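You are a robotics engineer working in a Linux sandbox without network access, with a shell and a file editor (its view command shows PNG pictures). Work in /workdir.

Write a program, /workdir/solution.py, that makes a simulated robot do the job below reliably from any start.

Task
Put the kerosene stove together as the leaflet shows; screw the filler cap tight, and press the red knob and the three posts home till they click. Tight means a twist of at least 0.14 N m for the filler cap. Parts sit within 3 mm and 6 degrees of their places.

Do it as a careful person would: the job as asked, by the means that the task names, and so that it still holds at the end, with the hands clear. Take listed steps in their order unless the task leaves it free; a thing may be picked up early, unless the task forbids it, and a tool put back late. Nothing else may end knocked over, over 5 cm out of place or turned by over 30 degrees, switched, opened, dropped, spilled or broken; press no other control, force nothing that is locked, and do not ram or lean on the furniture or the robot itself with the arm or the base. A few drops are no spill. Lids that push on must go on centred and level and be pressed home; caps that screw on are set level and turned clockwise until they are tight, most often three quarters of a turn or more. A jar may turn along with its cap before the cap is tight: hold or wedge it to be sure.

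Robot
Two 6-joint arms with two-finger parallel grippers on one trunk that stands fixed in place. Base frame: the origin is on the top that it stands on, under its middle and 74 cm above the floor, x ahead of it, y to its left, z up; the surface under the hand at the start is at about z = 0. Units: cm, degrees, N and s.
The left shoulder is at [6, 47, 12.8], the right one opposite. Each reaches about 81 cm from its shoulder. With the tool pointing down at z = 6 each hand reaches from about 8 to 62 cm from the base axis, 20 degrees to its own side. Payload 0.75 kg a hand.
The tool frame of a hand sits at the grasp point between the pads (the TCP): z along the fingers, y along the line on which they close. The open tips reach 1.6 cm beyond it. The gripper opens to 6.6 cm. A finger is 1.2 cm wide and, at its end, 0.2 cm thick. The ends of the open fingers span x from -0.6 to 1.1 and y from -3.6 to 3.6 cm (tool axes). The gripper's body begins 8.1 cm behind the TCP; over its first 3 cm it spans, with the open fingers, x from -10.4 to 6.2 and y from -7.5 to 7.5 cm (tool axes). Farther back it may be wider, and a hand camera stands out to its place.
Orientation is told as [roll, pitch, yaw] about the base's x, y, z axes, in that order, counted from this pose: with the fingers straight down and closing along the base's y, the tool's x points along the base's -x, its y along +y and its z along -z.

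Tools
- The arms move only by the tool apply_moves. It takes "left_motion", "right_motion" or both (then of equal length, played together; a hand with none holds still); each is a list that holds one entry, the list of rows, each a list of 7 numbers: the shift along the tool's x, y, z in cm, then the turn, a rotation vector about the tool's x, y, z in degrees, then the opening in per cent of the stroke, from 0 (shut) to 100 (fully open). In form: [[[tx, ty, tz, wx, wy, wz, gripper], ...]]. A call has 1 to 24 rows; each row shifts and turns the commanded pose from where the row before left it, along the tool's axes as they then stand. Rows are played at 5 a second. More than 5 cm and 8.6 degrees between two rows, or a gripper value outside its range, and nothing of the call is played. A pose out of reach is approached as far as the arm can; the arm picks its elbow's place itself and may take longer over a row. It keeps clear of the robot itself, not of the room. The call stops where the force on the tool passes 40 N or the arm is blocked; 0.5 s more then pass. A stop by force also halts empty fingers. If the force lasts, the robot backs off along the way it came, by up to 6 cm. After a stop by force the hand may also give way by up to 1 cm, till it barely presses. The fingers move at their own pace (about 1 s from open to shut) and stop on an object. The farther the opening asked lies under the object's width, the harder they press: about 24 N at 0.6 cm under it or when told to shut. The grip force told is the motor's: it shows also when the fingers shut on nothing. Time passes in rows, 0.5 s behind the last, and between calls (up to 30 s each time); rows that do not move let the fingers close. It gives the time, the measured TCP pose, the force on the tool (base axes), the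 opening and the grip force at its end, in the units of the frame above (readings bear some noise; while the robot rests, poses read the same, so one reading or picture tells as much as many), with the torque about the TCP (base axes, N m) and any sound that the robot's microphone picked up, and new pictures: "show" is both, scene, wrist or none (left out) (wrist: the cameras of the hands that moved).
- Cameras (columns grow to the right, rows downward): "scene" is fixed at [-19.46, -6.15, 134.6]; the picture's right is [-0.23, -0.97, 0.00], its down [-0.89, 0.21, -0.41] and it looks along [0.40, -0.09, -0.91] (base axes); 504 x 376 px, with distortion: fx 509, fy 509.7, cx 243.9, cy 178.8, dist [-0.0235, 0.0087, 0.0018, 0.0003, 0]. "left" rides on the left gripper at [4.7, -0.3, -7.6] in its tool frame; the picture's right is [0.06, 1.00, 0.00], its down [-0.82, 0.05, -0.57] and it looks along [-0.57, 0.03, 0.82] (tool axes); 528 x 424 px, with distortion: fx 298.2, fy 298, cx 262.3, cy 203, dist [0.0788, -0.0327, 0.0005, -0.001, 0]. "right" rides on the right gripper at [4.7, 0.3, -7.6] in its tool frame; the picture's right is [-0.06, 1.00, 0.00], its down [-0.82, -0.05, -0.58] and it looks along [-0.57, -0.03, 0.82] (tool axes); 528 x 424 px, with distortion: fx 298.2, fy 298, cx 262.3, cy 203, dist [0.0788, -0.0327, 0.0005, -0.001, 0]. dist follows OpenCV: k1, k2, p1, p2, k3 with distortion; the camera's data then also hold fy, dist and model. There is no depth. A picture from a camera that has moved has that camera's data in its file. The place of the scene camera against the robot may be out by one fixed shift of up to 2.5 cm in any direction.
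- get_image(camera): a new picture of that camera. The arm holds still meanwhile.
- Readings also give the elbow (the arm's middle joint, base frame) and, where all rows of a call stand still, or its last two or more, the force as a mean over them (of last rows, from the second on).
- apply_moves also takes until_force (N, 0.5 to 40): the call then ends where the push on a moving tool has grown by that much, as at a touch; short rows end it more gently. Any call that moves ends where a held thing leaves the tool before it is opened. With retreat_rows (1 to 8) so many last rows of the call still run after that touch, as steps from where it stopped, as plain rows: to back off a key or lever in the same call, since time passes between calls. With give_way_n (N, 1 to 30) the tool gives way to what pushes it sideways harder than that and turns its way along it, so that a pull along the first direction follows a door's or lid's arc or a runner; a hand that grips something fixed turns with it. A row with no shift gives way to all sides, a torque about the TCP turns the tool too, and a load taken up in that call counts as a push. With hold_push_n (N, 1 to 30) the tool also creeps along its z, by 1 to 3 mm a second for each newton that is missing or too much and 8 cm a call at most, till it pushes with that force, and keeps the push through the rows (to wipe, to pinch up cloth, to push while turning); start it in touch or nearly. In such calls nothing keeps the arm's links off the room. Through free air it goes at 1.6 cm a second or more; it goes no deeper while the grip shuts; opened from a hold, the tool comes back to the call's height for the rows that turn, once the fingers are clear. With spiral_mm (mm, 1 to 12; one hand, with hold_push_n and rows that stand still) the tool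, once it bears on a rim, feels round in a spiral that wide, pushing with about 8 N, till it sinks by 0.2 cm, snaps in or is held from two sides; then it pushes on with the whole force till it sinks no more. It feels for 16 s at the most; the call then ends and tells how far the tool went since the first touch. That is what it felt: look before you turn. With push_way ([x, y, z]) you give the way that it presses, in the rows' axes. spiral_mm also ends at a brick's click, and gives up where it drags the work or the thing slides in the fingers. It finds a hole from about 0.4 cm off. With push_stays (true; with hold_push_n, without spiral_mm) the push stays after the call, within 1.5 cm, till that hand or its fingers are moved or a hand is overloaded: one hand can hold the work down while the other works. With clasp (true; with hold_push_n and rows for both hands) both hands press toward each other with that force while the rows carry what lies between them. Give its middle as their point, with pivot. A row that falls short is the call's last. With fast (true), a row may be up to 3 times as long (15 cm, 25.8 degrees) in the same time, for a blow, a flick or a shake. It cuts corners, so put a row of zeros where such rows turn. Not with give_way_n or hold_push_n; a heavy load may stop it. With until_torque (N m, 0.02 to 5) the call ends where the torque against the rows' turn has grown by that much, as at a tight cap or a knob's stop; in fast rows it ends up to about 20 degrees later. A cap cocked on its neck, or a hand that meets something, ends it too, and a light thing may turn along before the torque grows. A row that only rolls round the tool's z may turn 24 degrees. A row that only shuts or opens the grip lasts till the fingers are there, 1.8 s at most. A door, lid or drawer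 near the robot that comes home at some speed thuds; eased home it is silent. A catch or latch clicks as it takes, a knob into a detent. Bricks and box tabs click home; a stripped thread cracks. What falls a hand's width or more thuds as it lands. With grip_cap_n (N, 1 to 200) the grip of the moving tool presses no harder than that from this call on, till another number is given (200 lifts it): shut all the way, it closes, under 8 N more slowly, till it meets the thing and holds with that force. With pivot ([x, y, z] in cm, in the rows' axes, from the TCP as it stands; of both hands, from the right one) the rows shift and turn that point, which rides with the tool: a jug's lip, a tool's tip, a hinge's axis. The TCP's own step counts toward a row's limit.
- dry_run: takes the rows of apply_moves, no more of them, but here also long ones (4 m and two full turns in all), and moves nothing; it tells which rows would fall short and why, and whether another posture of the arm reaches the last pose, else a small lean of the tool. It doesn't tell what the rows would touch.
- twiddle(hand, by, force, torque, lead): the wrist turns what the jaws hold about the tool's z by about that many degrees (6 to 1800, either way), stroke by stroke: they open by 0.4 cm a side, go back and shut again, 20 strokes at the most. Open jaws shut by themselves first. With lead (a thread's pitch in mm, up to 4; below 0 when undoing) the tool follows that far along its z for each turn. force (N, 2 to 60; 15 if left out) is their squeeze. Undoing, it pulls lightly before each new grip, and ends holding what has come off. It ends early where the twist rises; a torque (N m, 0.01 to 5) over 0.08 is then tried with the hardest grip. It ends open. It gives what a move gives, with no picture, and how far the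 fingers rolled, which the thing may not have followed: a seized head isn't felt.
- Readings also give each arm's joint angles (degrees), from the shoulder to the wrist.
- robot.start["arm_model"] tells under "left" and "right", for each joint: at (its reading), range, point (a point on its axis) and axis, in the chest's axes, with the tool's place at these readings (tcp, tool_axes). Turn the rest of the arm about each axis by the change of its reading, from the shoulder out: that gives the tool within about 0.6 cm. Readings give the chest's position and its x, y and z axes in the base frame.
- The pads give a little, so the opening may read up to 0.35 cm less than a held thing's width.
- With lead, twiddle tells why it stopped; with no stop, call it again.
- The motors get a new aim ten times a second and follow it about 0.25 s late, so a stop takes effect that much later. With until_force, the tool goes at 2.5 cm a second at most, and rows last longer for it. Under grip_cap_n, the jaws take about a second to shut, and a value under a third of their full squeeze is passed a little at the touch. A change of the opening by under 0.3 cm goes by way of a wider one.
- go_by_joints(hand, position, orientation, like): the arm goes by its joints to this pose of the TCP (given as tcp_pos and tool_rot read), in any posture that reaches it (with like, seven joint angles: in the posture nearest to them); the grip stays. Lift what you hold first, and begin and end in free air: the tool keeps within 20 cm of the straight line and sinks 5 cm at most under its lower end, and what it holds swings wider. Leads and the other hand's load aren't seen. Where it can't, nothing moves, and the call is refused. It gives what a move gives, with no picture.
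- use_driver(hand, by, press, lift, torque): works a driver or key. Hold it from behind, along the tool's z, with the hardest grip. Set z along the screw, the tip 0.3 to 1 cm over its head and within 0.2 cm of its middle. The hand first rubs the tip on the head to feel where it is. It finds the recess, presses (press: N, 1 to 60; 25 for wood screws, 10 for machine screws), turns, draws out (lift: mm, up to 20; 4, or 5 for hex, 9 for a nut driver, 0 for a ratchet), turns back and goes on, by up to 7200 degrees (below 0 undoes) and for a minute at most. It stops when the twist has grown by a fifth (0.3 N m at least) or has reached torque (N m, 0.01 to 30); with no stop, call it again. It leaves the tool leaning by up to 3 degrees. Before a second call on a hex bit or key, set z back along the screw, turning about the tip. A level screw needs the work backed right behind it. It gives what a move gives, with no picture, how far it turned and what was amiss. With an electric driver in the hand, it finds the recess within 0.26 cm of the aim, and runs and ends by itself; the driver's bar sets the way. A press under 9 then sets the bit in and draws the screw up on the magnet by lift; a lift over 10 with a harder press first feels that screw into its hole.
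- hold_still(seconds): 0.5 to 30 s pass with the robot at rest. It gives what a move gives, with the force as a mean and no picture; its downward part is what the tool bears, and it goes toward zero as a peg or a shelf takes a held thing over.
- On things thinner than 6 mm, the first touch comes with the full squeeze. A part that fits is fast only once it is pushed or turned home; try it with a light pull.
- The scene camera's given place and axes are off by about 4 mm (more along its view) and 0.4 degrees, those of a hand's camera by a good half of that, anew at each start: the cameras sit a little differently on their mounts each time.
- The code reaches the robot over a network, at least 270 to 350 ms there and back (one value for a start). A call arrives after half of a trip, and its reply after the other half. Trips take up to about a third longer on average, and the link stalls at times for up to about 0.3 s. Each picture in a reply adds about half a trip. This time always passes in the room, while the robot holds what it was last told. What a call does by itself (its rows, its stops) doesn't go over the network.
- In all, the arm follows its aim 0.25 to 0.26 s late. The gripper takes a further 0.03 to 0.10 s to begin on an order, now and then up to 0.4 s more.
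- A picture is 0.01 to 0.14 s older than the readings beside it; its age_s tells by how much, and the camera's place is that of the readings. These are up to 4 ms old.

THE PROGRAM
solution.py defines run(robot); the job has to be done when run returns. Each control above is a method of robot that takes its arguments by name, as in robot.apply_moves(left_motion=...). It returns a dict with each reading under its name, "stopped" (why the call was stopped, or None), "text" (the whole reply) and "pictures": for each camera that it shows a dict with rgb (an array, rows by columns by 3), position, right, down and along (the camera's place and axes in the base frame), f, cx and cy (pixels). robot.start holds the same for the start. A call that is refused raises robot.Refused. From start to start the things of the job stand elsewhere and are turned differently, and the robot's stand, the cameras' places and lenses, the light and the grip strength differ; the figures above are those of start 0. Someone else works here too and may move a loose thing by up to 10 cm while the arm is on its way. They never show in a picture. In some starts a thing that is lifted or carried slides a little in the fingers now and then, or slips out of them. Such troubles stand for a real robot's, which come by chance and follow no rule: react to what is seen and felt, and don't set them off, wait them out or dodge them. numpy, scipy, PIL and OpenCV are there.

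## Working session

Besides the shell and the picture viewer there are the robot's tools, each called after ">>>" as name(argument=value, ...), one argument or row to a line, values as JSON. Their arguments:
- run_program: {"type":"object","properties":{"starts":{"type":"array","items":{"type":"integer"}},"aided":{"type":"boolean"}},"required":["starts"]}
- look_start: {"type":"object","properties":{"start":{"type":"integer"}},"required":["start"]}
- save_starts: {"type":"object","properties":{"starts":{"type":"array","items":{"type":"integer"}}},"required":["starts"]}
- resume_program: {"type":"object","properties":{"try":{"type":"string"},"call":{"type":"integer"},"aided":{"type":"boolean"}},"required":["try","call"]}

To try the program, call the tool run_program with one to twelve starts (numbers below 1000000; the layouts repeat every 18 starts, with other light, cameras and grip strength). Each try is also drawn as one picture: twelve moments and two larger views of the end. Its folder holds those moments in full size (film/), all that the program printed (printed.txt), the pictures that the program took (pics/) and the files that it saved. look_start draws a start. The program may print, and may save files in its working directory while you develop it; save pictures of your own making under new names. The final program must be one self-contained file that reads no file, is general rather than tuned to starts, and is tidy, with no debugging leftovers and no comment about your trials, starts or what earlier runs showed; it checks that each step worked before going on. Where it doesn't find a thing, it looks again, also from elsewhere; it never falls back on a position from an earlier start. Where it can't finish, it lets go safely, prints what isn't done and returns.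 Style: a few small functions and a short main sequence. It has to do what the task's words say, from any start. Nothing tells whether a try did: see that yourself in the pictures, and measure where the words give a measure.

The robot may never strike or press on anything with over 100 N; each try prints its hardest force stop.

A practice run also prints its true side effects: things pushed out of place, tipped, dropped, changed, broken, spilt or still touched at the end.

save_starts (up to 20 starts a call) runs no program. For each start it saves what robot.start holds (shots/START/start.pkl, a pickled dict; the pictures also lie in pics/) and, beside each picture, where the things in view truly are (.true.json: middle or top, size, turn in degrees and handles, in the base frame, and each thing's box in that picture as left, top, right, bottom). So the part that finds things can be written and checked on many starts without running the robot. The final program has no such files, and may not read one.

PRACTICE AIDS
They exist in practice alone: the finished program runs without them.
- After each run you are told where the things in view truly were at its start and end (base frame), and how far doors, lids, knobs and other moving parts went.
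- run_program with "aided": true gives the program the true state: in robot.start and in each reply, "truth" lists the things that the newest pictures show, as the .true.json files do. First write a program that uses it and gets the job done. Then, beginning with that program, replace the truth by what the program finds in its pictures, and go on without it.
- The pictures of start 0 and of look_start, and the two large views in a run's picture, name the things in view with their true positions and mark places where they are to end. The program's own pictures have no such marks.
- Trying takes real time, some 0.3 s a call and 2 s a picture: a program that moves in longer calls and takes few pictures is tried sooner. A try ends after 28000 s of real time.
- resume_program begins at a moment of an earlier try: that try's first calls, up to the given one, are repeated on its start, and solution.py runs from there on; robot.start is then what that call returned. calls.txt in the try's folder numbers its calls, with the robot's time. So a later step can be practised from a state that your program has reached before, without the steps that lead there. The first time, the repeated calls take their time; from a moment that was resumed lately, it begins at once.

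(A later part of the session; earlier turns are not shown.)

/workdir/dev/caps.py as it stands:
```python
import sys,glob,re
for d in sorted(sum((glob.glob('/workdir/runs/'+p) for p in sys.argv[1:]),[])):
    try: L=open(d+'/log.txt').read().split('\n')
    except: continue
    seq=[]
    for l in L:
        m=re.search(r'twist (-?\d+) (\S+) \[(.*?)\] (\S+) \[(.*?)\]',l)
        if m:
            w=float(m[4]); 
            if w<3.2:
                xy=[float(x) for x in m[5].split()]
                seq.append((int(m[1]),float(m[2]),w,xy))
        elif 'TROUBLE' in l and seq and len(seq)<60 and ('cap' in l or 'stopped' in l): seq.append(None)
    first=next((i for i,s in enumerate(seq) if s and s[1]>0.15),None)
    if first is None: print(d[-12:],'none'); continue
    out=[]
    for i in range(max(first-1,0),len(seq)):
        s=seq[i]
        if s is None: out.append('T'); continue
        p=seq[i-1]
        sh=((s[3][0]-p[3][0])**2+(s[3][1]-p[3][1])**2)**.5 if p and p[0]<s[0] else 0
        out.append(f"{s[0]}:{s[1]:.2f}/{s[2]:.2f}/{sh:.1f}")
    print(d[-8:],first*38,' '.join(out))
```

>>> run_program(
  starts=[152,153,154,155,156,157,158,159,160,161,162,163],
)

```text
start 152: the program ran to its end; ended at 1430 s after 715 calls; force stops 0; side effects: none; picture: runs/046_start152/film.png
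truly, at the start (base frame, cm): stove tank middle [32.8, -23.7, 4.3], turned -91.0 degrees; wick tube middle [21.1, 11.3, 3.1], turned 85.0 degrees; wick tube middle [20.6, 6.3, 3.1], turned 85.0 degrees; wick tube middle [20.2, 1.3, 3.1], turned 85.0 degrees; wick tube middle [19.8, -3.7, 3.1], turned 85.0 degrees; wick tube middle [25.1, 5.9, 3.1], turned 85.0 degrees; wick tube middle [24.7, 0.9, 3.1], turned 85.0 degrees; burner plate middle [45.9, -4.4, 1.0], turned -87.0 degrees; narrow sleeve middle [42.1, 8.9, 3.6], turned 117.0 degrees; wide sleeve middle [45.6, -61.5, 3.6], turned 80.0 degrees; heat shield middle [22.6, -56.0, 3.0], turned 75.0 degrees; flame spreader middle [49.6, -26.7, 1.2], turned 107.0 degrees; pot ring middle [39.5, -45.0, 1.2], turned -90.0 degrees; steel post middle [30.4, 9.0, 7.2], turned 85.0 degrees; steel post middle [29.9, 3.0, 7.2], turned 85.0 degrees; steel post middle [29.4, -3.0, 7.2], turned 85.0 degrees
truly, at the end (base frame, cm): stove tank middle [32.8, -23.7, 4.3], turned -91.0 degrees; wick tube middle [32.9, -20.3, 7.6], turned -76.0 degrees; wick tube middle [35.8, -22.0, 7.6], turned 45.0 degrees; burner plate middle [32.8, -23.7, 9.6], turned -91.0 degrees; narrow sleeve middle [32.7, -23.7, 12.5], turned 87.0 degrees; wide sleeve middle [32.8, -23.8, 12.5], turned 94.0 degrees; heat shield middle [32.8, -23.8, 11.9], turned 169.0 degrees; flame spreader middle [32.7, -23.7, 16.6], turned 77.0 degrees; pot ring middle [32.7, -23.7, 18.4], turned 29.0 degrees; steel post middle [24.7, -23.6, 11.7], turned 15.0 degrees; steel post middle [36.8, -30.8, 11.7], turned 134.0 degrees; steel post middle [36.9, -16.7, 11.7], turned -19.0 degrees; cinnamon cup middle [40.7, 42.5, 2.0], turned 90.0 degrees; coriander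 cup middle [32.3, 42.2, 2.0], turned 90.0 degrees; cardamom cup middle [32.7, 34.2, 2.0], turned 90.0 degrees; cup lid middle [41.0, 34.3, 0.6], turned 90.0 degrees

start 153: the program ran to its end; ended at 1510 s after 735 calls; force stops 0; side effects: none; picture: runs/046_start153/film.png
truly, at the start (base frame, cm): stove tank middle [33.0, -18.0, 4.3], turned -90.0 degrees; wick tube middle [24.0, 12.9, 3.1], turned 79.0 degrees; wick tube middle [23.1, 8.0, 3.1], turned 79.0 degrees; wick tube middle [22.2, 3.1, 3.1], turned 79.0 degrees; wick tube middle [21.3, -1.8, 3.1], turned 79.0 degrees; wick tube middle [27.5, 7.2, 3.1], turned 79.0 degrees; wick tube middle [26.6, 2.2, 3.1], turned 79.0 degrees; burner plate middle [45.0, 0.3, 1.0], turned -87.0 degrees; narrow sleeve middle [44.7, 14.7, 3.6], turned 60.0 degrees; wide sleeve middle [39.9, -57.9, 3.6], turned 78.0 degrees; heat shield middle [22.1, -55.6, 3.0], turned 120.0 degrees; flame spreader middle [48.6, -23.6, 1.2], turned 69.0 degrees; pot ring middle [39.5, -40.0, 1.2], turned -90.0 degrees; steel post middle [33.1, 9.7, 7.2], turned 79.0 degrees; steel post middle [32.0, 3.8, 7.2], turned 79.0 degrees; steel post middle [30.9, -2.1, 7.2], turned 79.0 degrees
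truly, at the end (base frame, cm): stove tank middle [33.0, -18.0, 4.3], turned -90.0 degrees; burner plate middle [32.9, -18.1, 9.6], turned -90.0 degrees; narrow sleeve middle [32.9, -18.1, 12.5], turned 1.0 degrees; wide sleeve middle [33.0, -18.1, 12.5], turned 123.0 degrees; heat shield middle [33.0, -18.1, 11.9], turned -149.0 degrees; flame spreader middle [32.9, -18.2, 16.6], turned 25.0 degrees; pot ring middle [32.9, -18.0, 18.4], turned 30.0 degrees; steel post middle [24.9, -18.0, 11.7], turned 15.0 degrees; steel post middle [37.0, -25.0, 11.7], turned 135.0 degrees; filler cap middle [29.0, -11.2, 6.2], turned 73.0 degrees; cinnamon cup middle [40.7, 47.5, 2.0], turned 90.0 degrees; coriander cup middle [32.3, 47.2, 2.0], turned 90.0 degrees; cardamom cup middle [32.7, 39.2, 2.0], turned 90.0 degrees; cup lid middle [41.0, 39.3, 0.6], turned 90.0 degrees; chilli cup middle [24.0, 48.0, 2.0], turned 90.0 degrees; pepper cup middle [24.5, 39.5, 2.0], turned 90.0 degrees

start 154: the program ran to its end; ended at 1444 s after 753 calls; force stops 0; side effects: none; picture: runs/046_start154/film.png
truly, at the start (base frame, cm): stove tank middle [33.0, -18.0, 4.3], turned -90.0 degrees; wick tube middle [18.5, 16.3, 3.1], turned 85.0 degrees; wick tube middle [17.6, 6.4, 3.1], turned 85.0 degrees; wick tube middle [22.5, 11.0, 3.1], turned 85.0 degrees; wick tube middle [22.1, 6.0, 3.1], turned 85.0 degrees; burner plate middle [40.5, 1.3, 1.0], turned -91.0 degrees; narrow sleeve middle [43.8, 16.2, 3.6], turned 86.0 degrees; wide sleeve middle [43.7, -58.9, 3.6], turned 83.0 degrees; heat shield middle [24.8, -54.5, 3.0], turned 98.0 degrees; flame spreader middle [48.8, -16.1, 1.2], turned 59.0 degrees; pot ring middle [44.6, -40.3, 1.2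], turned -93.0 degrees; steel post middle [27.8, 14.0, 7.2], turned 85.0 degrees; steel post middle [27.3, 8.0, 7.2], turned 85.0 degrees; steel post middle [26.7, 2.1, 7.2], turned 85.0 degrees; filler cap middle [18.8, -26.1, 0.9], turned 79.0 degrees; wick knob middle [27.6, -42.4, 1.0], turned 69.0 degrees
truly, at the end (base frame, cm): stove tank middle [32.9, -18.0, 4.3], turned -90.0 degrees; burner plate middle [32.9, -18.0, 9.6], turned -150.0 degrees; narrow sleeve middle [33.0, -18.0, 12.5], turned 116.0 degrees; wide sleeve middle [32.8, -18.0, 12.5], turned 68.0 degrees; heat shield middle [32.9, -18.0, 11.9], turned -172.0 degrees; flame spreader middle [32.9, -18.0, 16.6], turned 14.0 degrees; pot ring middle [32.9, -17.9, 18.4], turned 30.0 degrees; steel post middle [24.8, -18.0, 11.7], turned 17.0 degrees; steel post middle [37.0, -25.0, 11.7], turned 135.0 degrees; steel post middle [37.0, -11.0, 11.7], turned 30.0 degrees; filler cap middle [29.0, -11.2, 6.2], turned 50.0 degrees; cinnamon cup middle [40.7, 47.5, 2.0], turned 90.0 degrees; coriander cup middle [32.3, 47.2, 2.0], turned 90.0 degrees; cardamom cup middle [32.7, 39.2, 2.0], turned 90.0 degrees; cup lid middle [41.0, 39.3, 0.6], turned 90.0 degrees; chilli cup middle [24.0, 48.0, 2.0], turned 90.0 degrees

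start 155: the program ran to its end; ended at 1434 s after 732 calls; force stops 0; side effects: none; picture: runs/046_start155/film.png
truly, at the start (base frame, cm): stove tank middle [32.8, -18.6, 4.3], turned -88.0 degrees; wick tube middle [24.2, 10.2, 3.1], turned 92.0 degrees; wick tube middle [24.3, 5.2, 3.1], turned 92.0 degrees; wick tube middle [24.5, 0.2, 3.1], turned 92.0 degrees; wick tube middle [24.6, -4.8, 3.1], turned 92.0 degrees; wick tube middle [28.8, 5.3, 3.1], turned 92.0 degrees; wick tube middle [29.0, 0.3, 3.1], turned 92.0 degrees; burner plate middle [45.2, 0.9, 1.0], turned -94.0 degrees; narrow sleeve middle [42.5, 16.2, 3.6], turned 90.0 degrees; wide sleeve middle [47.0, -58.4, 3.6], turned 106.0 degrees; heat shield middle [23.4, -56.5, 3.0], turned 94.0 degrees; flame spreader middle [48.7, -16.1, 1.2], turned 80.0 degrees; pot ring middle [39.5, -40.0, 1.2], turned -90.0 degrees; steel post middle [33.7, 8.9, 7.2], turned 92.0 degrees; steel post middle [33.9, 2.9, 7.2], turned 92.0 degrees; steel post middle [34.1, -3.1, 7.2], turned 92.0 degrees
truly, at the end (base frame, cm): stove tank middle [32.6, -18.7, 4.3], turned -87.0 degrees; burner plate middle [32.5, -18.7, 9.6], turned -146.0 degrees; narrow sleeve middle [32.6, -18.7, 12.5], turned 17.0 degrees; wide sleeve middle [32.6, -18.7, 12.5], turned 107.0 degrees; heat shield middle [32.6, -18.6, 11.9], turned 171.0 degrees; flame spreader middle [32.5, -18.7, 16.6], turned 34.0 degrees; pot ring middle [32.6, -18.7, 18.4], turned 33.0 degrees; steel post middle [24.5, -19.2, 11.7], turned 33.0 degrees; steel post middle [37.0, -25.5, 11.7], turned 168.0 degrees; filler cap middle [28.3, -12.1, 6.2], turned 66.0 degrees; wick knob middle [29.0, -25.8, 6.4], turned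 -85.0 degrees; cinnamon cup middle [40.7, 47.5, 2.0], turned 90.0 degrees; coriander cup middle [32.3, 47.2, 2.0], turned 90.0 degrees; cardamom cup middle [32.7, 39.2, 2.0], turned 90.0 degrees; cup lid middle [41.0, 39.3, 0.6], turned 90.0 degrees; chilli cup middle [24.0, 48.0, 2.0], turned 90.0 degrees

start 156: the program ran to its end; ended at 1377 s after 673 calls; force stops 0; side effects: none; picture: runs/046_start156/film.png
truly, at the start (base frame, cm): stove tank middle [33.0, -28.0, 4.3], turned -90.0 degrees; wick tube middle [16.8, 4.3, 3.1], turned 73.0 degrees; wick tube middle [15.4, -0.5, 3.1], turned 73.0 degrees; wick tube middle [14.0, -5.3, 3.1], turned 73.0 degrees; wick tube middle [12.5, -10.0, 3.1], turned 73.0 degrees; wick tube middle [19.7, -1.8, 3.1], turned 73.0 degrees; wick tube middle [18.3, -6.6, 3.1], turned 73.0 degrees; burner plate middle [43.3, -10.0, 1.0], turned -94.0 degrees; narrow sleeve middle [37.9, 3.0, 3.6], turned 126.0 degrees; wide sleeve middle [41.6, -68.2, 3.6], turned 106.0 degrees; heat shield middle [20.3, -63.4, 3.0], turned 87.0 degrees; flame spreader middle [50.0, -33.9, 1.2], turned 91.0 degrees; pot ring middle [43.0, -50.4, 1.2], turned -88.0 degrees; steel post middle [25.5, 0.1, 7.2], turned 73.0 degrees; steel post middle [23.8, -5.6, 7.2], turned 73.0 degrees; steel post middle [22.0, -11.3, 7.2], turned 73.0 degrees
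truly, at the end (base frame, cm): stove tank middle [33.0, -28.0, 4.3], turned -90.0 degrees; burner plate middle [33.1, -27.9, 9.6], turned -151.0 degrees; narrow sleeve middle [33.1, -28.0, 12.5], turned 110.0 degrees; wide sleeve middle [33.0, -27.9, 12.5], turned 135.0 degrees; heat shield middle [33.0, -27.9, 11.9], turned 160.0 degrees; flame spreader middle [33.1, -27.9, 16.6], turned 78.0 degrees; pot ring middle [33.1, -27.9, 18.4], turned 30.0 degrees; steel post middle [24.9, -27.9, 11.7], turned 0.0 degrees; steel post middle [37.0, -35.0, 11.7], turned 120.0 degrees; steel post middle [37.1, -21.0, 11.7], turned -16.0 degrees; filler cap middle [29.1, -21.1, 6.2], turned 125.0 degrees; cinnamon cup middle [40.7, 37.5, 2.0], turned 90.0 degrees; round spice box middle [33.5, 54.0, 1.8], turned -90.0 degrees; coriander cup middle [32.3, 37.2, 2.0], turned 90.0 degrees; chilli cup middle [24.0, 38.0, 2.0], turned 90.0 degrees; cardamom cup middle [32.7, 29.2, 2.0], turned 90.0 degrees

start 157: the program ran to its end; ended at 1373 s after 662 calls; force stops 0; side effects: none; picture: runs/046_start157/film.png
truly, at the start (base frame, cm): stove tank middle [32.5, -18.5, 4.3], turned -89.0 degrees; wick tube middle [16.0, 13.9, 3.1], turned 76.0 degrees; wick tube middle [14.8, 9.0, 3.1], turned 76.0 degrees; wick tube middle [13.6, 4.2, 3.1], turned 76.0 degrees; wick tube middle [12.4, -0.7, 3.1], turned 76.0 degrees; wick tube middle [19.2, 7.9, 3.1], turned 76.0 degrees; wick tube middle [18.0, 3.1, 3.1], turned 76.0 degrees; burner plate middle [44.7, -0.5, 1.0], turned -90.0 degrees; narrow sleeve middle [48.8, 11.2, 3.6], turned 127.0 degrees; wide sleeve middle [46.1, -57.4, 3.6], turned 88.0 degrees; heat shield middle [24.3,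 -55.2, 3.0], turned 105.0 degrees; flame spreader middle [47.5, -22.9, 1.2], turned 92.0 degrees; pot ring middle [42.0, -41.0, 1.2], turned -90.0 degrees; steel post middle [24.9, 10.2, 7.2], turned 76.0 degrees; steel post middle [23.4, 4.3, 7.2], turned 76.0 degrees; steel post middle [22.0, -1.5, 7.2], turned 76.0 degrees
truly, at the end (base frame, cm): stove tank middle [32.5, -18.6, 4.3], turned -89.0 degrees; burner plate middle [32.5, -18.6, 9.6], turned -88.0 degrees; narrow sleeve middle [32.4, -18.6, 12.5], turned 9.0 degrees; wide sleeve middle [32.5, -18.6, 12.5], turned 15.0 degrees; heat shield middle [32.5, -18.6, 11.9], turned -176.0 degrees; flame spreader middle [32.4, -18.6, 16.6], turned 122.0 degrees; pot ring middle [32.4, -18.4, 18.4], turned 31.0 degrees; steel post middle [24.4, -18.7, 11.7], turned 2.0 degrees; steel post middle [36.7, -25.5, 11.7], turned 121.0 degrees; steel post middle [36.3, -11.4, 11.7], turned 31.0 degrees; filler cap middle [28.4, -11.8, 6.2], turned -28.0 degrees; cinnamon cup middle [40.7, 47.5, 2.0], turned 90.0 degrees; coriander cup middle [32.3, 47.2, 2.0], turned 90.0 degrees; cardamom cup middle [32.7, 39.2, 2.0], turned 90.0 degrees; cup lid middle [41.0, 39.3, 0.6], turned 90.0 degrees; chilli cup middle [24.0, 48.0, 2.0], turned 90.0 degrees

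start 158: the program ran to its end; ended at 1338 s after 648 calls; force stops 0; side effects: none; picture: runs/046_start158/film.png
truly, at the start (base frame, cm): stove tank middle [33.0, -18.0, 4.3], turned -90.0 degrees; wick tube middle [24.8, 12.5, 3.1], turned 89.0 degrees; wick tube middle [24.7, 7.5, 3.1], turned 89.0 degrees; wick tube middle [24.6, 2.5, 3.1], turned 89.0 degrees; wick tube middle [24.5, -2.5, 3.1], turned 89.0 degrees; wick tube middle [29.2, 7.4, 3.1], turned 89.0 degrees; wick tube middle [29.1, 2.4, 3.1], turned 89.0 degrees; burner plate middle [46.6, 0.7, 1.0], turned -98.0 degrees; narrow sleeve middle [41.8, 12.9, 3.6], turned 56.0 degrees; wide sleeve middle [47.1, -58.2, 3.6], turned 91.0 degrees; heat shield middle [21.8, -55.3, 3.0], turned 109.0 degrees; flame spreader middle [48.7, -22.4, 1.2], turned 93.0 degrees; pot ring middle [39.5, -40.0, 1.2], turned -90.0 degrees; steel post middle [34.3, 10.8, 7.2], turned 89.0 degrees; steel post middle [34.2, 4.8, 7.2], turned 89.0 degrees; steel post middle [34.1, -1.2, 7.2], turned 89.0 degrees
truly, at the end (base frame, cm): stove tank middle [33.0, -17.9, 4.3], turned -90.0 degrees; burner plate middle [33.1, -18.0, 9.6], turned -151.0 degrees; narrow sleeve middle [33.0, -18.0, 12.5], turned -65.0 degrees; wide sleeve middle [33.0, -18.1, 12.5], turned 0.0 degrees; heat shield middle [33.1, -17.9, 11.9], turned -143.0 degrees; flame spreader middle [32.9, -18.0, 16.6], turned 49.0 degrees; pot ring middle [33.0, -17.9, 18.4], turned 30.0 degrees; steel post middle [24.9, -17.9, 11.7], turned 31.0 degrees; steel post middle [37.0, -25.0, 11.7], turned 150.0 degrees; steel post middle [37.1, -10.9, 11.7], turned 45.0 degrees; filler cap middle [29.1, -11.1, 6.2],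 turned 148.0 degrees; cup lid middle [40.5, 31.1, 0.6], turned 90.0 degrees

start 159: the program ran to its end; ended at 1433 s after 717 calls; force stops 0; side effects: none; picture: runs/046_start159/film.png
truly, at the start (base frame, cm): stove tank middle [33.0, -18.0, 4.3], turned -90.0 degrees; wick tube middle [23.1, 13.9, 3.1], turned 73.0 degrees; wick tube middle [21.6, 9.1, 3.1], turned 73.0 degrees; wick tube middle [20.1, 4.4, 3.1], turned 73.0 degrees; wick tube middle [18.6, -0.4, 3.1], turned 73.0 degrees; wick tube middle [25.9, 7.8, 3.1], turned 73.0 degrees; wick tube middle [24.4, 3.0, 3.1], turned 73.0 degrees; burner plate middle [43.8, 1.4, 1.0], turned -90.0 degrees; narrow sleeve middle [41.2, 12.5, 3.6], turned 93.0 degrees; wide sleeve middle [55.7, -49.4, 3.6], turned 72.0 degrees; heat shield middle [28.0, -57.8, 3.0], turned 95.0 degrees; flame spreader middle [50.5, -20.8, 1.2], turned 106.0 degrees; pot ring middle [37.8, -39.5, 1.2], turned -90.0 degrees; steel post middle [31.7, 9.7, 7.2], turned 73.0 degrees; steel post middle [29.9, 3.9, 7.2], turned 73.0 degrees; steel post middle [28.2, -1.8, 7.2], turned 73.0 degrees
truly, at the end (base frame, cm): stove tank middle [33.1, -17.9, 4.3], turned -91.0 degrees; burner plate middle [33.1, -18.0, 9.6], turned -151.0 degrees; narrow sleeve middle [33.1, -17.9, 12.5], turned 121.0 degrees; wide sleeve middle [33.1, -18.1, 12.5], turned 101.0 degrees; heat shield middle [33.1, -17.9, 11.9], turned 156.0 degrees; flame spreader middle [33.1, -17.9, 16.6], turned 76.0 degrees; pot ring middle [33.1, -17.8, 18.4], turned 29.0 degrees; steel post middle [25.0, -17.8, 11.7], turned 16.0 degrees; steel post middle [37.0, -25.0, 11.7], turned 150.0 degrees; steel post middle [37.2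, -10.9, 11.7], turned 44.0 degrees; filler cap middle [29.2, -11.0, 6.2], turned 73.0 degrees; wick knob middle [29.0, -24.7, 6.4], turned 134.0 degrees; cinnamon cup middle [40.7, 47.5, 2.0], turned 90.0 degrees; cardamom cup middle [32.7, 39.2, 2.0], turned 90.0 degrees; cup lid middle [41.0, 39.3, 0.6], turned 90.0 degrees; turmeric cup middle [32.1, 31.2, 2.0], turned 90.0 degrees

start 160: the program ran to its end; ended at 1332 s after 651 calls; force stops 0; side effects: none; picture: runs/046_start160/film.png
truly, at the start (base frame, cm): stove tank middle [33.0, -18.0, 4.3], turned -90.0 degrees; wick tube middle [21.7, 14.6, 3.1], turned 56.0 degrees; wick tube middle [18.9, 10.5, 3.1], turned 56.0 degrees; wick tube middle [16.1, 6.4, 3.1], turned 56.0 degrees; wick tube middle [13.3, 2.2, 3.1], turned 56.0 degrees; wick tube middle [22.6, 8.0, 3.1], turned 56.0 degrees; wick tube middle [19.8, 3.8, 3.1], turned 56.0 degrees; burner plate middle [47.6, 0.6, 1.0], turned -94.0 degrees; narrow sleeve middle [37.0, 16.3, 3.6], turned 77.0 degrees; wide sleeve middle [53.6, -57.0, 3.6], turned 82.0 degrees; heat shield middle [21.1, -57.9, 3.0], turned 88.0 degrees; flame spreader middle [49.3, -14.2, 1.2], turned 103.0 degrees; pot ring middle [39.5, -40.0, 1.2], turned -90.0 degrees; steel post middle [28.7, 8.1, 7.2], turned 56.0 degrees; steel post middle [25.3, 3.1, 7.2], turned 56.0 degrees; steel post middle [22.0, -1.9, 7.2], turned 56.0 degrees
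truly, at the end (base frame, cm): stove tank middle [32.9, -18.1, 4.3], turned -90.0 degrees; wick tube middle [32.9, -14.7, 7.6], turned -59.0 degrees; burner plate middle [32.9, -18.1, 9.6], turned -90.0 degrees; narrow sleeve middle [32.9, -18.1, 12.5], turned 78.0 degrees; wide sleeve middle [33.0, -18.1, 12.5], turned 68.0 degrees; heat shield middle [32.9, -18.1, 11.9], turned 178.0 degrees; flame spreader middle [32.9, -18.1, 16.6], turned 58.0 degrees; pot ring middle [32.9, -18.1, 18.4], turned 31.0 degrees; steel post middle [24.8, -18.1, 11.7], turned -14.0 degrees; steel post middle [37.0, -25.1, 11.7], turned 31.0 degrees; steel post middle [36.9, -11.0, 11.7], turned 0.0 degrees; wick knob middle [29.0, -24.9, 6.4], turned 113.0 degrees; cinnamon cup middle [40.7, 47.5, 2.0], turned 90.0 degrees; coriander cup middle [32.3, 47.2, 2.0], turned 90.0 degrees; cardamom cup middle [32.7, 39.2, 2.0], turned 90.0 degrees; cup lid middle [41.0, 39.3, 0.6], turned 90.0 degrees

start 161: the program ran to its end; ended at 1355 s after 682 calls; force stops 0; side effects: none; picture: runs/046_start161/film.png
truly, at the start (base frame, cm): stove tank middle [32.7, -18.5, 4.3], turned -88.0 degrees; burner plate middle [44.7, 0.6, 1.0], turned -85.0 degrees; narrow sleeve middle [39.0, 12.2, 3.6], turned 96.0 degrees; wide sleeve middle [43.5, -57.5, 3.6], turned 67.0 degrees; heat shield middle [22.3, -57.9, 3.0], turned 90.0 degrees; flame spreader middle [48.6, -25.5, 1.2], turned 94.0 degrees; pot ring middle [39.5, -40.0, 1.2], turned -90.0 degrees; steel post middle [18.2, 13.0, 7.2], turned 126.0 degrees; steel post middle [21.8, 8.2, 7.2], turned 126.0 degrees; steel post middle [25.3, 3.4, 7.2], turned 126.0 degrees; filler cap middle [18.4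, -31.9, 0.9], turned 60.0 degrees; wick knob middle [20.8, -42.3, 1.0], turned 115.0 degrees; cinnamon cup middle [40.7, 47.5, 2.0], turned 90.0 degrees; coriander cup middle [32.3, 47.2, 2.0], turned 90.0 degrees; cardamom cup middle [32.7, 39.2, 2.0], turned 90.0 degrees; cup lid middle [41.0, 39.3, 0.6], turned 90.0 degrees
truly, at the end (base frame, cm): stove tank middle [32.7, -18.5, 4.3], turned -88.0 degrees; wick tube middle [32.6, -15.1, 7.6], turned -43.0 degrees; wick tube middle [35.5, -16.8, 7.6], turned 46.0 degrees; burner plate middle [32.8, -18.6, 9.6], turned -88.0 degrees; narrow sleeve middle [32.8, -18.6, 12.5], turned 83.0 degrees; wide sleeve middle [32.7, -18.6, 12.5], turned -20.0 degrees; heat shield middle [32.7, -18.6, 11.9], turned 168.0 degrees; flame spreader middle [32.7, -18.5, 16.6], turned 96.0 degrees; pot ring middle [32.7, -18.5, 18.4], turned 32.0 degrees; steel post middle [24.6, -18.8, 11.7], turned 48.0 degrees; steel post middle [37.0, -25.4, 11.7], turned 167.0 degrees; filler cap middle [28.5, -11.8, 6.2], turned -43.0 degrees; cinnamon cup middle [40.7, 47.5, 2.0], turned 90.0 degrees; coriander cup middle [32.3, 47.2, 2.0], turned 90.0 degrees; cardamom cup middle [32.7, 39.2, 2.0], turned 90.0 degrees; cup lid middle [41.0, 39.3, 0.6], turned 90.0 degrees

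start 162: the program ran to its end; ended at 1603 s after 796 calls; force stops 0; side effects: none; picture: runs/046_start162/film.png
truly, at the start (base frame, cm): stove tank middle [33.0, -18.0, 4.3], turned -90.0 degrees; wick tube middle [22.1, 17.0, 3.1], turned 70.0 degrees; wick tube middle [20.4, 12.3, 3.1], turned 70.0 degrees; wick tube middle [18.7, 7.6, 3.1], turned 70.0 degrees; wick tube middle [17.0, 2.9, 3.1], turned 70.0 degrees; wick tube middle [24.6, 10.8, 3.1], turned 70.0 degrees; wick tube middle [22.9, 6.1, 3.1], turned 70.0 degrees; burner plate middle [48.1, 1.1, 1.0], turned -87.0 degrees; narrow sleeve middle [45.3, 14.3, 3.6], turned 121.0 degrees; wide sleeve middle [40.2, -58.4, 3.6], turned 91.0 degrees; heat shield middle [25.8, -55.5, 3.0], turned 92.0 degrees; flame spreader middle [51.9, -18.4, 1.2], turned 93.0 degrees; pot ring middle [42.7, -40.0, 1.2], turned -84.0 degrees; steel post middle [30.5, 12.4, 7.2], turned 70.0 degrees; steel post middle [28.5, 6.7, 7.2], turned 70.0 degrees; steel post middle [26.5, 1.1, 7.2], turned 70.0 degrees
truly, at the end (base frame, cm): stove tank middle [33.0, -18.0, 4.3], turned -90.0 degrees; burner plate middle [32.9, -18.0, 9.6], turned -91.0 degrees; narrow sleeve middle [33.0, -18.0, 12.5], turned 35.0 degrees; wide sleeve middle [33.0, -18.0, 12.5], turned 124.0 degrees; heat shield middle [33.0, -18.0, 11.9], turned 170.0 degrees; flame spreader middle [32.9, -18.0, 16.6], turned 63.0 degrees; pot ring middle [32.9, -17.9, 18.4], turned 31.0 degrees; steel post middle [24.9, -18.0, 11.7], turned -83.0 degrees; steel post middle [37.0, -25.0, 11.7], turned 121.0 degrees; filler cap middle [29.0, -11.1, 6.2], turned 67.0 degrees; wick knob middle [29.0, -24.8, 6.4], turned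 123.0 degrees; cinnamon cup middle [40.7, 47.5, 2.0], turned 90.0 degrees; coriander cup middle [32.3, 47.2, 2.0], turned 90.0 degrees; cardamom cup middle [32.7, 39.2, 2.0], turned 90.0 degrees; cup lid middle [41.0, 39.3, 0.6], turned 90.0 degrees; chilli cup middle [24.0, 48.0, 2.0], turned 90.0 degrees

start 163: the program ran to its end; ended at 1422 s after 719 calls; force stops 0; side effects: none; picture: runs/046_start163/film.png
truly, at the start (base frame, cm): stove tank middle [33.0, -28.0, 4.3], turned -90.0 degrees; wick tube middle [15.7, 1.5, 3.1], turned 115.0 degrees; wick tube middle [17.8, -3.1, 3.1], turned 115.0 degrees; wick tube middle [19.9, -7.6, 3.1], turned 115.0 degrees; wick tube middle [22.0, -12.2, 3.1], turned 115.0 degrees; wick tube middle [21.9, -1.2, 3.1], turned 115.0 degrees; wick tube middle [24.0, -5.7, 3.1], turned 115.0 degrees; burner plate middle [42.6, -9.1, 1.0], turned -95.0 degrees; narrow sleeve middle [49.7, 3.8, 3.6], turned 99.0 degrees; wide sleeve middle [49.2, -68.4, 3.6], turned 75.0 degrees; heat shield middle [20.3, -63.5, 3.0], turned 96.0 degrees; flame spreader middle [48.5, -32.9, 1.2], turned 118.0 degrees; pot ring middle [37.4, -49.6, 1.2], turned -88.0 degrees; steel post middle [25.0, 4.1, 7.2], turned 115.0 degrees; steel post middle [27.5, -1.4, 7.2], turned 115.0 degrees; steel post middle [30.0, -6.8, 7.2], turned 115.0 degrees
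truly, at the end (base frame, cm): stove tank middle [32.9, -28.0, 4.3], turned -89.0 degrees; wick tube middle [32.9, -24.7, 7.6], turned -42.0 degrees; wick tube middle [35.8, -26.4, 7.6], turned 32.0 degrees; burner plate middle [32.8, -28.0, 9.6], turned -150.0 degrees; narrow sleeve middle [32.9, -28.1, 12.5], turned 115.0 degrees; wide sleeve middle [32.8, -28.1, 12.5], turned 105.0 degrees; heat shield middle [32.9, -28.0, 11.9], turned -172.0 degrees; flame spreader middle [32.9, -28.1, 16.6], turned 105.0 degrees; pot ring middle [32.9, -27.9, 18.4], turned -89.0 degrees; steel post middle [24.8, -28.1, 11.7], turned 45.0 degrees; steel post middle [37.0, -35.0, 11.7], turned 76.0 degrees; steel post middle [36.9, -21.0, 11.7], turned 2.0 degrees; wick knob middle [29.0, -34.9, 6.4], turned 120.0 degrees; cinnamon cup middle [40.7, 37.5, 2.0], turned 90.0 degrees; coriander cup middle [32.3, 37.2, 2.0], turned 90.0 degrees; cardamom cup middle [32.7, 29.2, 2.0], turned 90.0 degrees
```

```bash
cd /workdir && md5sum solution.py final_045.py && ls runs | grep 046 && grep -E "TROUBLE|Trace|Error" runs/046_start*/log.txt | head -40; grep -c snap runs/046_start*/log.txt; python3 dev/caps.py '046*'
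```

```text
e1305c1ad821a683216a66854f1208a7  solution.py
2a6846663c821d1060e7e598a1e5bd0b  final_045.py
046_start152
046_start153
046_start154
046_start155
046_start156
046_start157
046_start158
046_start159
046_start160
046_start161
046_start162
046_start163
runs/046_start152/log.txt:[357 723] TROUBLE the tube has caught on a rim
runs/046_start152/log.txt:[366 737] TROUBLE the tube has caught on a rim
runs/046_start152/log.txt:[378 755] TROUBLE the tube has caught on a rim
runs/046_start152/log.txt:[613 1218] TROUBLE the post has caught on a rim
runs/046_start153/log.txt:[65 138] TROUBLE the knob is not where it was
runs/046_start153/log.txt:[97 212] TROUBLE the knob has caught on a rim
runs/046_start153/log.txt:[356 734] TROUBLE the tube has caught on a rim
runs/046_start153/log.txt:[627 1286] TROUBLE the post has caught on a rim
runs/046_start154/log.txt:[262 496] TROUBLE the tube has caught on a rim
runs/046_start154/log.txt:[372 723] TROUBLE the tube has caught on a rim
runs/046_start154/log.txt:[384 740] TROUBLE the tube has caught on a rim
runs/046_start154/log.txt:[435 827] TROUBLE the plate has not gone home
runs/046_start154/log.txt:[674 1290] TROUBLE the post has caught on a rim
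runs/046_start155/log.txt:[95 187] TROUBLE the fingers missed the cap
runs/046_start155/log.txt:[101 199] TROUBLE the cap is not where it was
runs/046_start155/log.txt:[386 762] TROUBLE the tube has caught on a rim
runs/046_start155/log.txt:[399 781] TROUBLE the tube has caught on a rim
runs/046_start155/log.txt:[649 1277] TROUBLE the post has caught on a rim
runs/046_start156/log.txt:[68 139] TROUBLE the knob is not where it was
runs/046_start156/log.txt:[256 526] TROUBLE the tube has caught on a rim
runs/046_start156/log.txt:[369 762] TROUBLE the tube has caught on a rim
runs/046_start156/log.txt:[379 778] TROUBLE the tube has caught on a rim
runs/046_start156/log.txt:[566 1152] TROUBLE the post has caught on a rim
runs/046_start156/log.txt:[624 1281] TROUBLE the post has caught on a rim
runs/046_start157/log.txt:[330 676] TROUBLE the tube has caught on a rim
runs/046_start159/log.txt:[411 819] TROUBLE the plate has not gone home
runs/046_start161/log.txt:[250 491] TROUBLE the tube has caught on a rim
runs/046_start161/log.txt:[281 550] TROUBLE the tube has caught on a rim
runs/046_start161/log.txt:[366 715] TROUBLE the tube has caught on a rim
runs/046_start162/log.txt:[323 652] TROUBLE the tube has caught on a rim
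runs/046_start162/log.txt:[338 674] TROUBLE the tube has caught on a rim
runs/046_start162/log.txt:[446 891] TROUBLE the fingers missed the wide sleeve
runs/046_start162/log.txt:[452 905] TROUBLE the wide sleeve is not where it was
runs/046_start162/log.txt:[625 1280] TROUBLE the post has caught on a rim
runs/046_start162/log.txt:[658 1352] TROUBLE the post has caught on a rim
runs/046_start162/log.txt:[673 1376] TROUBLE the post has caught on a rim
runs/046_start162/log.txt:[683 1394] TROUBLE the post has caught on a rim
runs/046_start162/log.txt:[696 1416] TROUBLE the post has caught on a rim
runs/046_start162/log.txt:[708 1436] TROUBLE the post has caught on a rim
runs/046_start162/log.txt:[721 1458] TROUBLE the post has caught on a rim
runs/046_start152/log.txt:4
runs/046_start153/log.txt:4
runs/046_start154/log.txt:4
runs/046_start155/log.txt:4
runs/046_start156/log.txt:4
runs/046_start157/log.txt:4
runs/046_start158/log.txt:4
runs/046_start159/log.txt:4
runs/046_start160/log.txt:4
runs/046_start161/log.txt:4
runs/046_start162/log.txt:4
runs/046_start163/log.txt:4
start152 2660 10:0.11/2.70/0.0 25:0.19/2.70/0.0 40:0.22/2.67/0.0 55:0.34/2.67/0.0 70:0.27/2.70/0.2 85:0.41/2.61/0.1
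start153 2660 10:0.06/2.69/0.0 25:0.22/2.69/0.0 40:0.30/2.69/0.0 55:0.14/2.64/0.1 70:0.37/2.67/0.1
start154 2698 25:0.09/2.61/0.0 40:0.22/2.61/0.0 55:0.38/2.61/0.0 70:0.31/2.67/0.1 85:0.36/2.61/0.0
start155 2660 10:0.09/2.61/0.0 25:0.23/2.61/0.0 40:0.45/2.61/0.1 55:0.21/2.69/0.1 70:0.42/2.61/0.1
start156 2660 10:0.08/2.70/0.0 25:0.19/2.70/0.1 40:0.27/2.70/0.1 55:0.25/2.67/0.0 70:0.36/2.70/0.0
start157 2660 10:0.06/2.62/0.0 25:0.21/2.62/0.0 40:0.28/2.62/0.0 55:0.30/2.68/0.1 70:0.26/2.62/0.0
start158 2698 25:0.12/2.61/0.0 40:0.32/2.61/0.0 55:0.41/2.67/0.1 70:0.20/2.64/0.1 85:0.45/2.64/0.3
start159 2660 10:0.06/2.69/0.1 25:0.17/2.69/0.1 40:0.15/2.62/0.3 55:0.30/2.62/0.1 70:0.28/2.69/0.1 85:0.10/2.62/0.1 100:0.27/2.69/0.1
start160 2698 25:0.10/2.62/0.0 40:0.24/2.62/0.0 55:0.39/2.64/0.0 70:0.21/2.69/0.1 85:0.36/2.64/0.0
start161 2660 10:0.09/2.68/0.0 25:0.17/2.68/0.0 40:0.23/2.66/0.0 55:0.32/2.62/0.1 70:0.36/2.68/0.0 85:0.16/2.62/0.0
start162 2660 10:0.05/2.64/0.0 25:0.23/2.64/0.0 40:0.44/2.64/0.0 55:0.23/2.67/0.2 70:0.51/2.64/0.1
start163 2660 10:0.12/2.69/0.0 25:0.25/2.69/0.0 40:0.30/2.69/0.0 55:0.23/2.69/0.1 70:0.38/2.69/0.0
```

```bash
cd /workdir && cat build.py && wc final_045.py && ls runs/046_start152
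```

```text
import sys,glob,re
# build.py [extra files] -> solution.py with notes;  build.py final -> clean solution.py; always writes dev/lib.py
core=''.join(open(f).read() for f in sorted(glob.glob('/workdir/src/[a-y]_*.py')))
notes=open('/workdir/src/z_notes.py').read()
open('/workdir/dev/lib.py','w').write(core+notes)
if sys.argv[1:]==['final']:
    text=''.join(l for l in core.splitlines(True) if not re.match(r'\s*note(_\w+)?\(',l)).rstrip()+'\n'
    open('/workdir/solution.py','w').write(text)
elif sys.argv[1:]!=['lib']:
    text=core+notes+''.join(open(f).read() for f in sys.argv[1:])+'\n_main = run\ndef run(robot): note_run(_main, robot)\n'
    open('/workdir/solution.py','w').write(text)
 1719 10921 83436 final_045.py
calls.txt
cp
film
film.png
log.pkl
log.txt
ov
pics
printed.txt
solution.py
```

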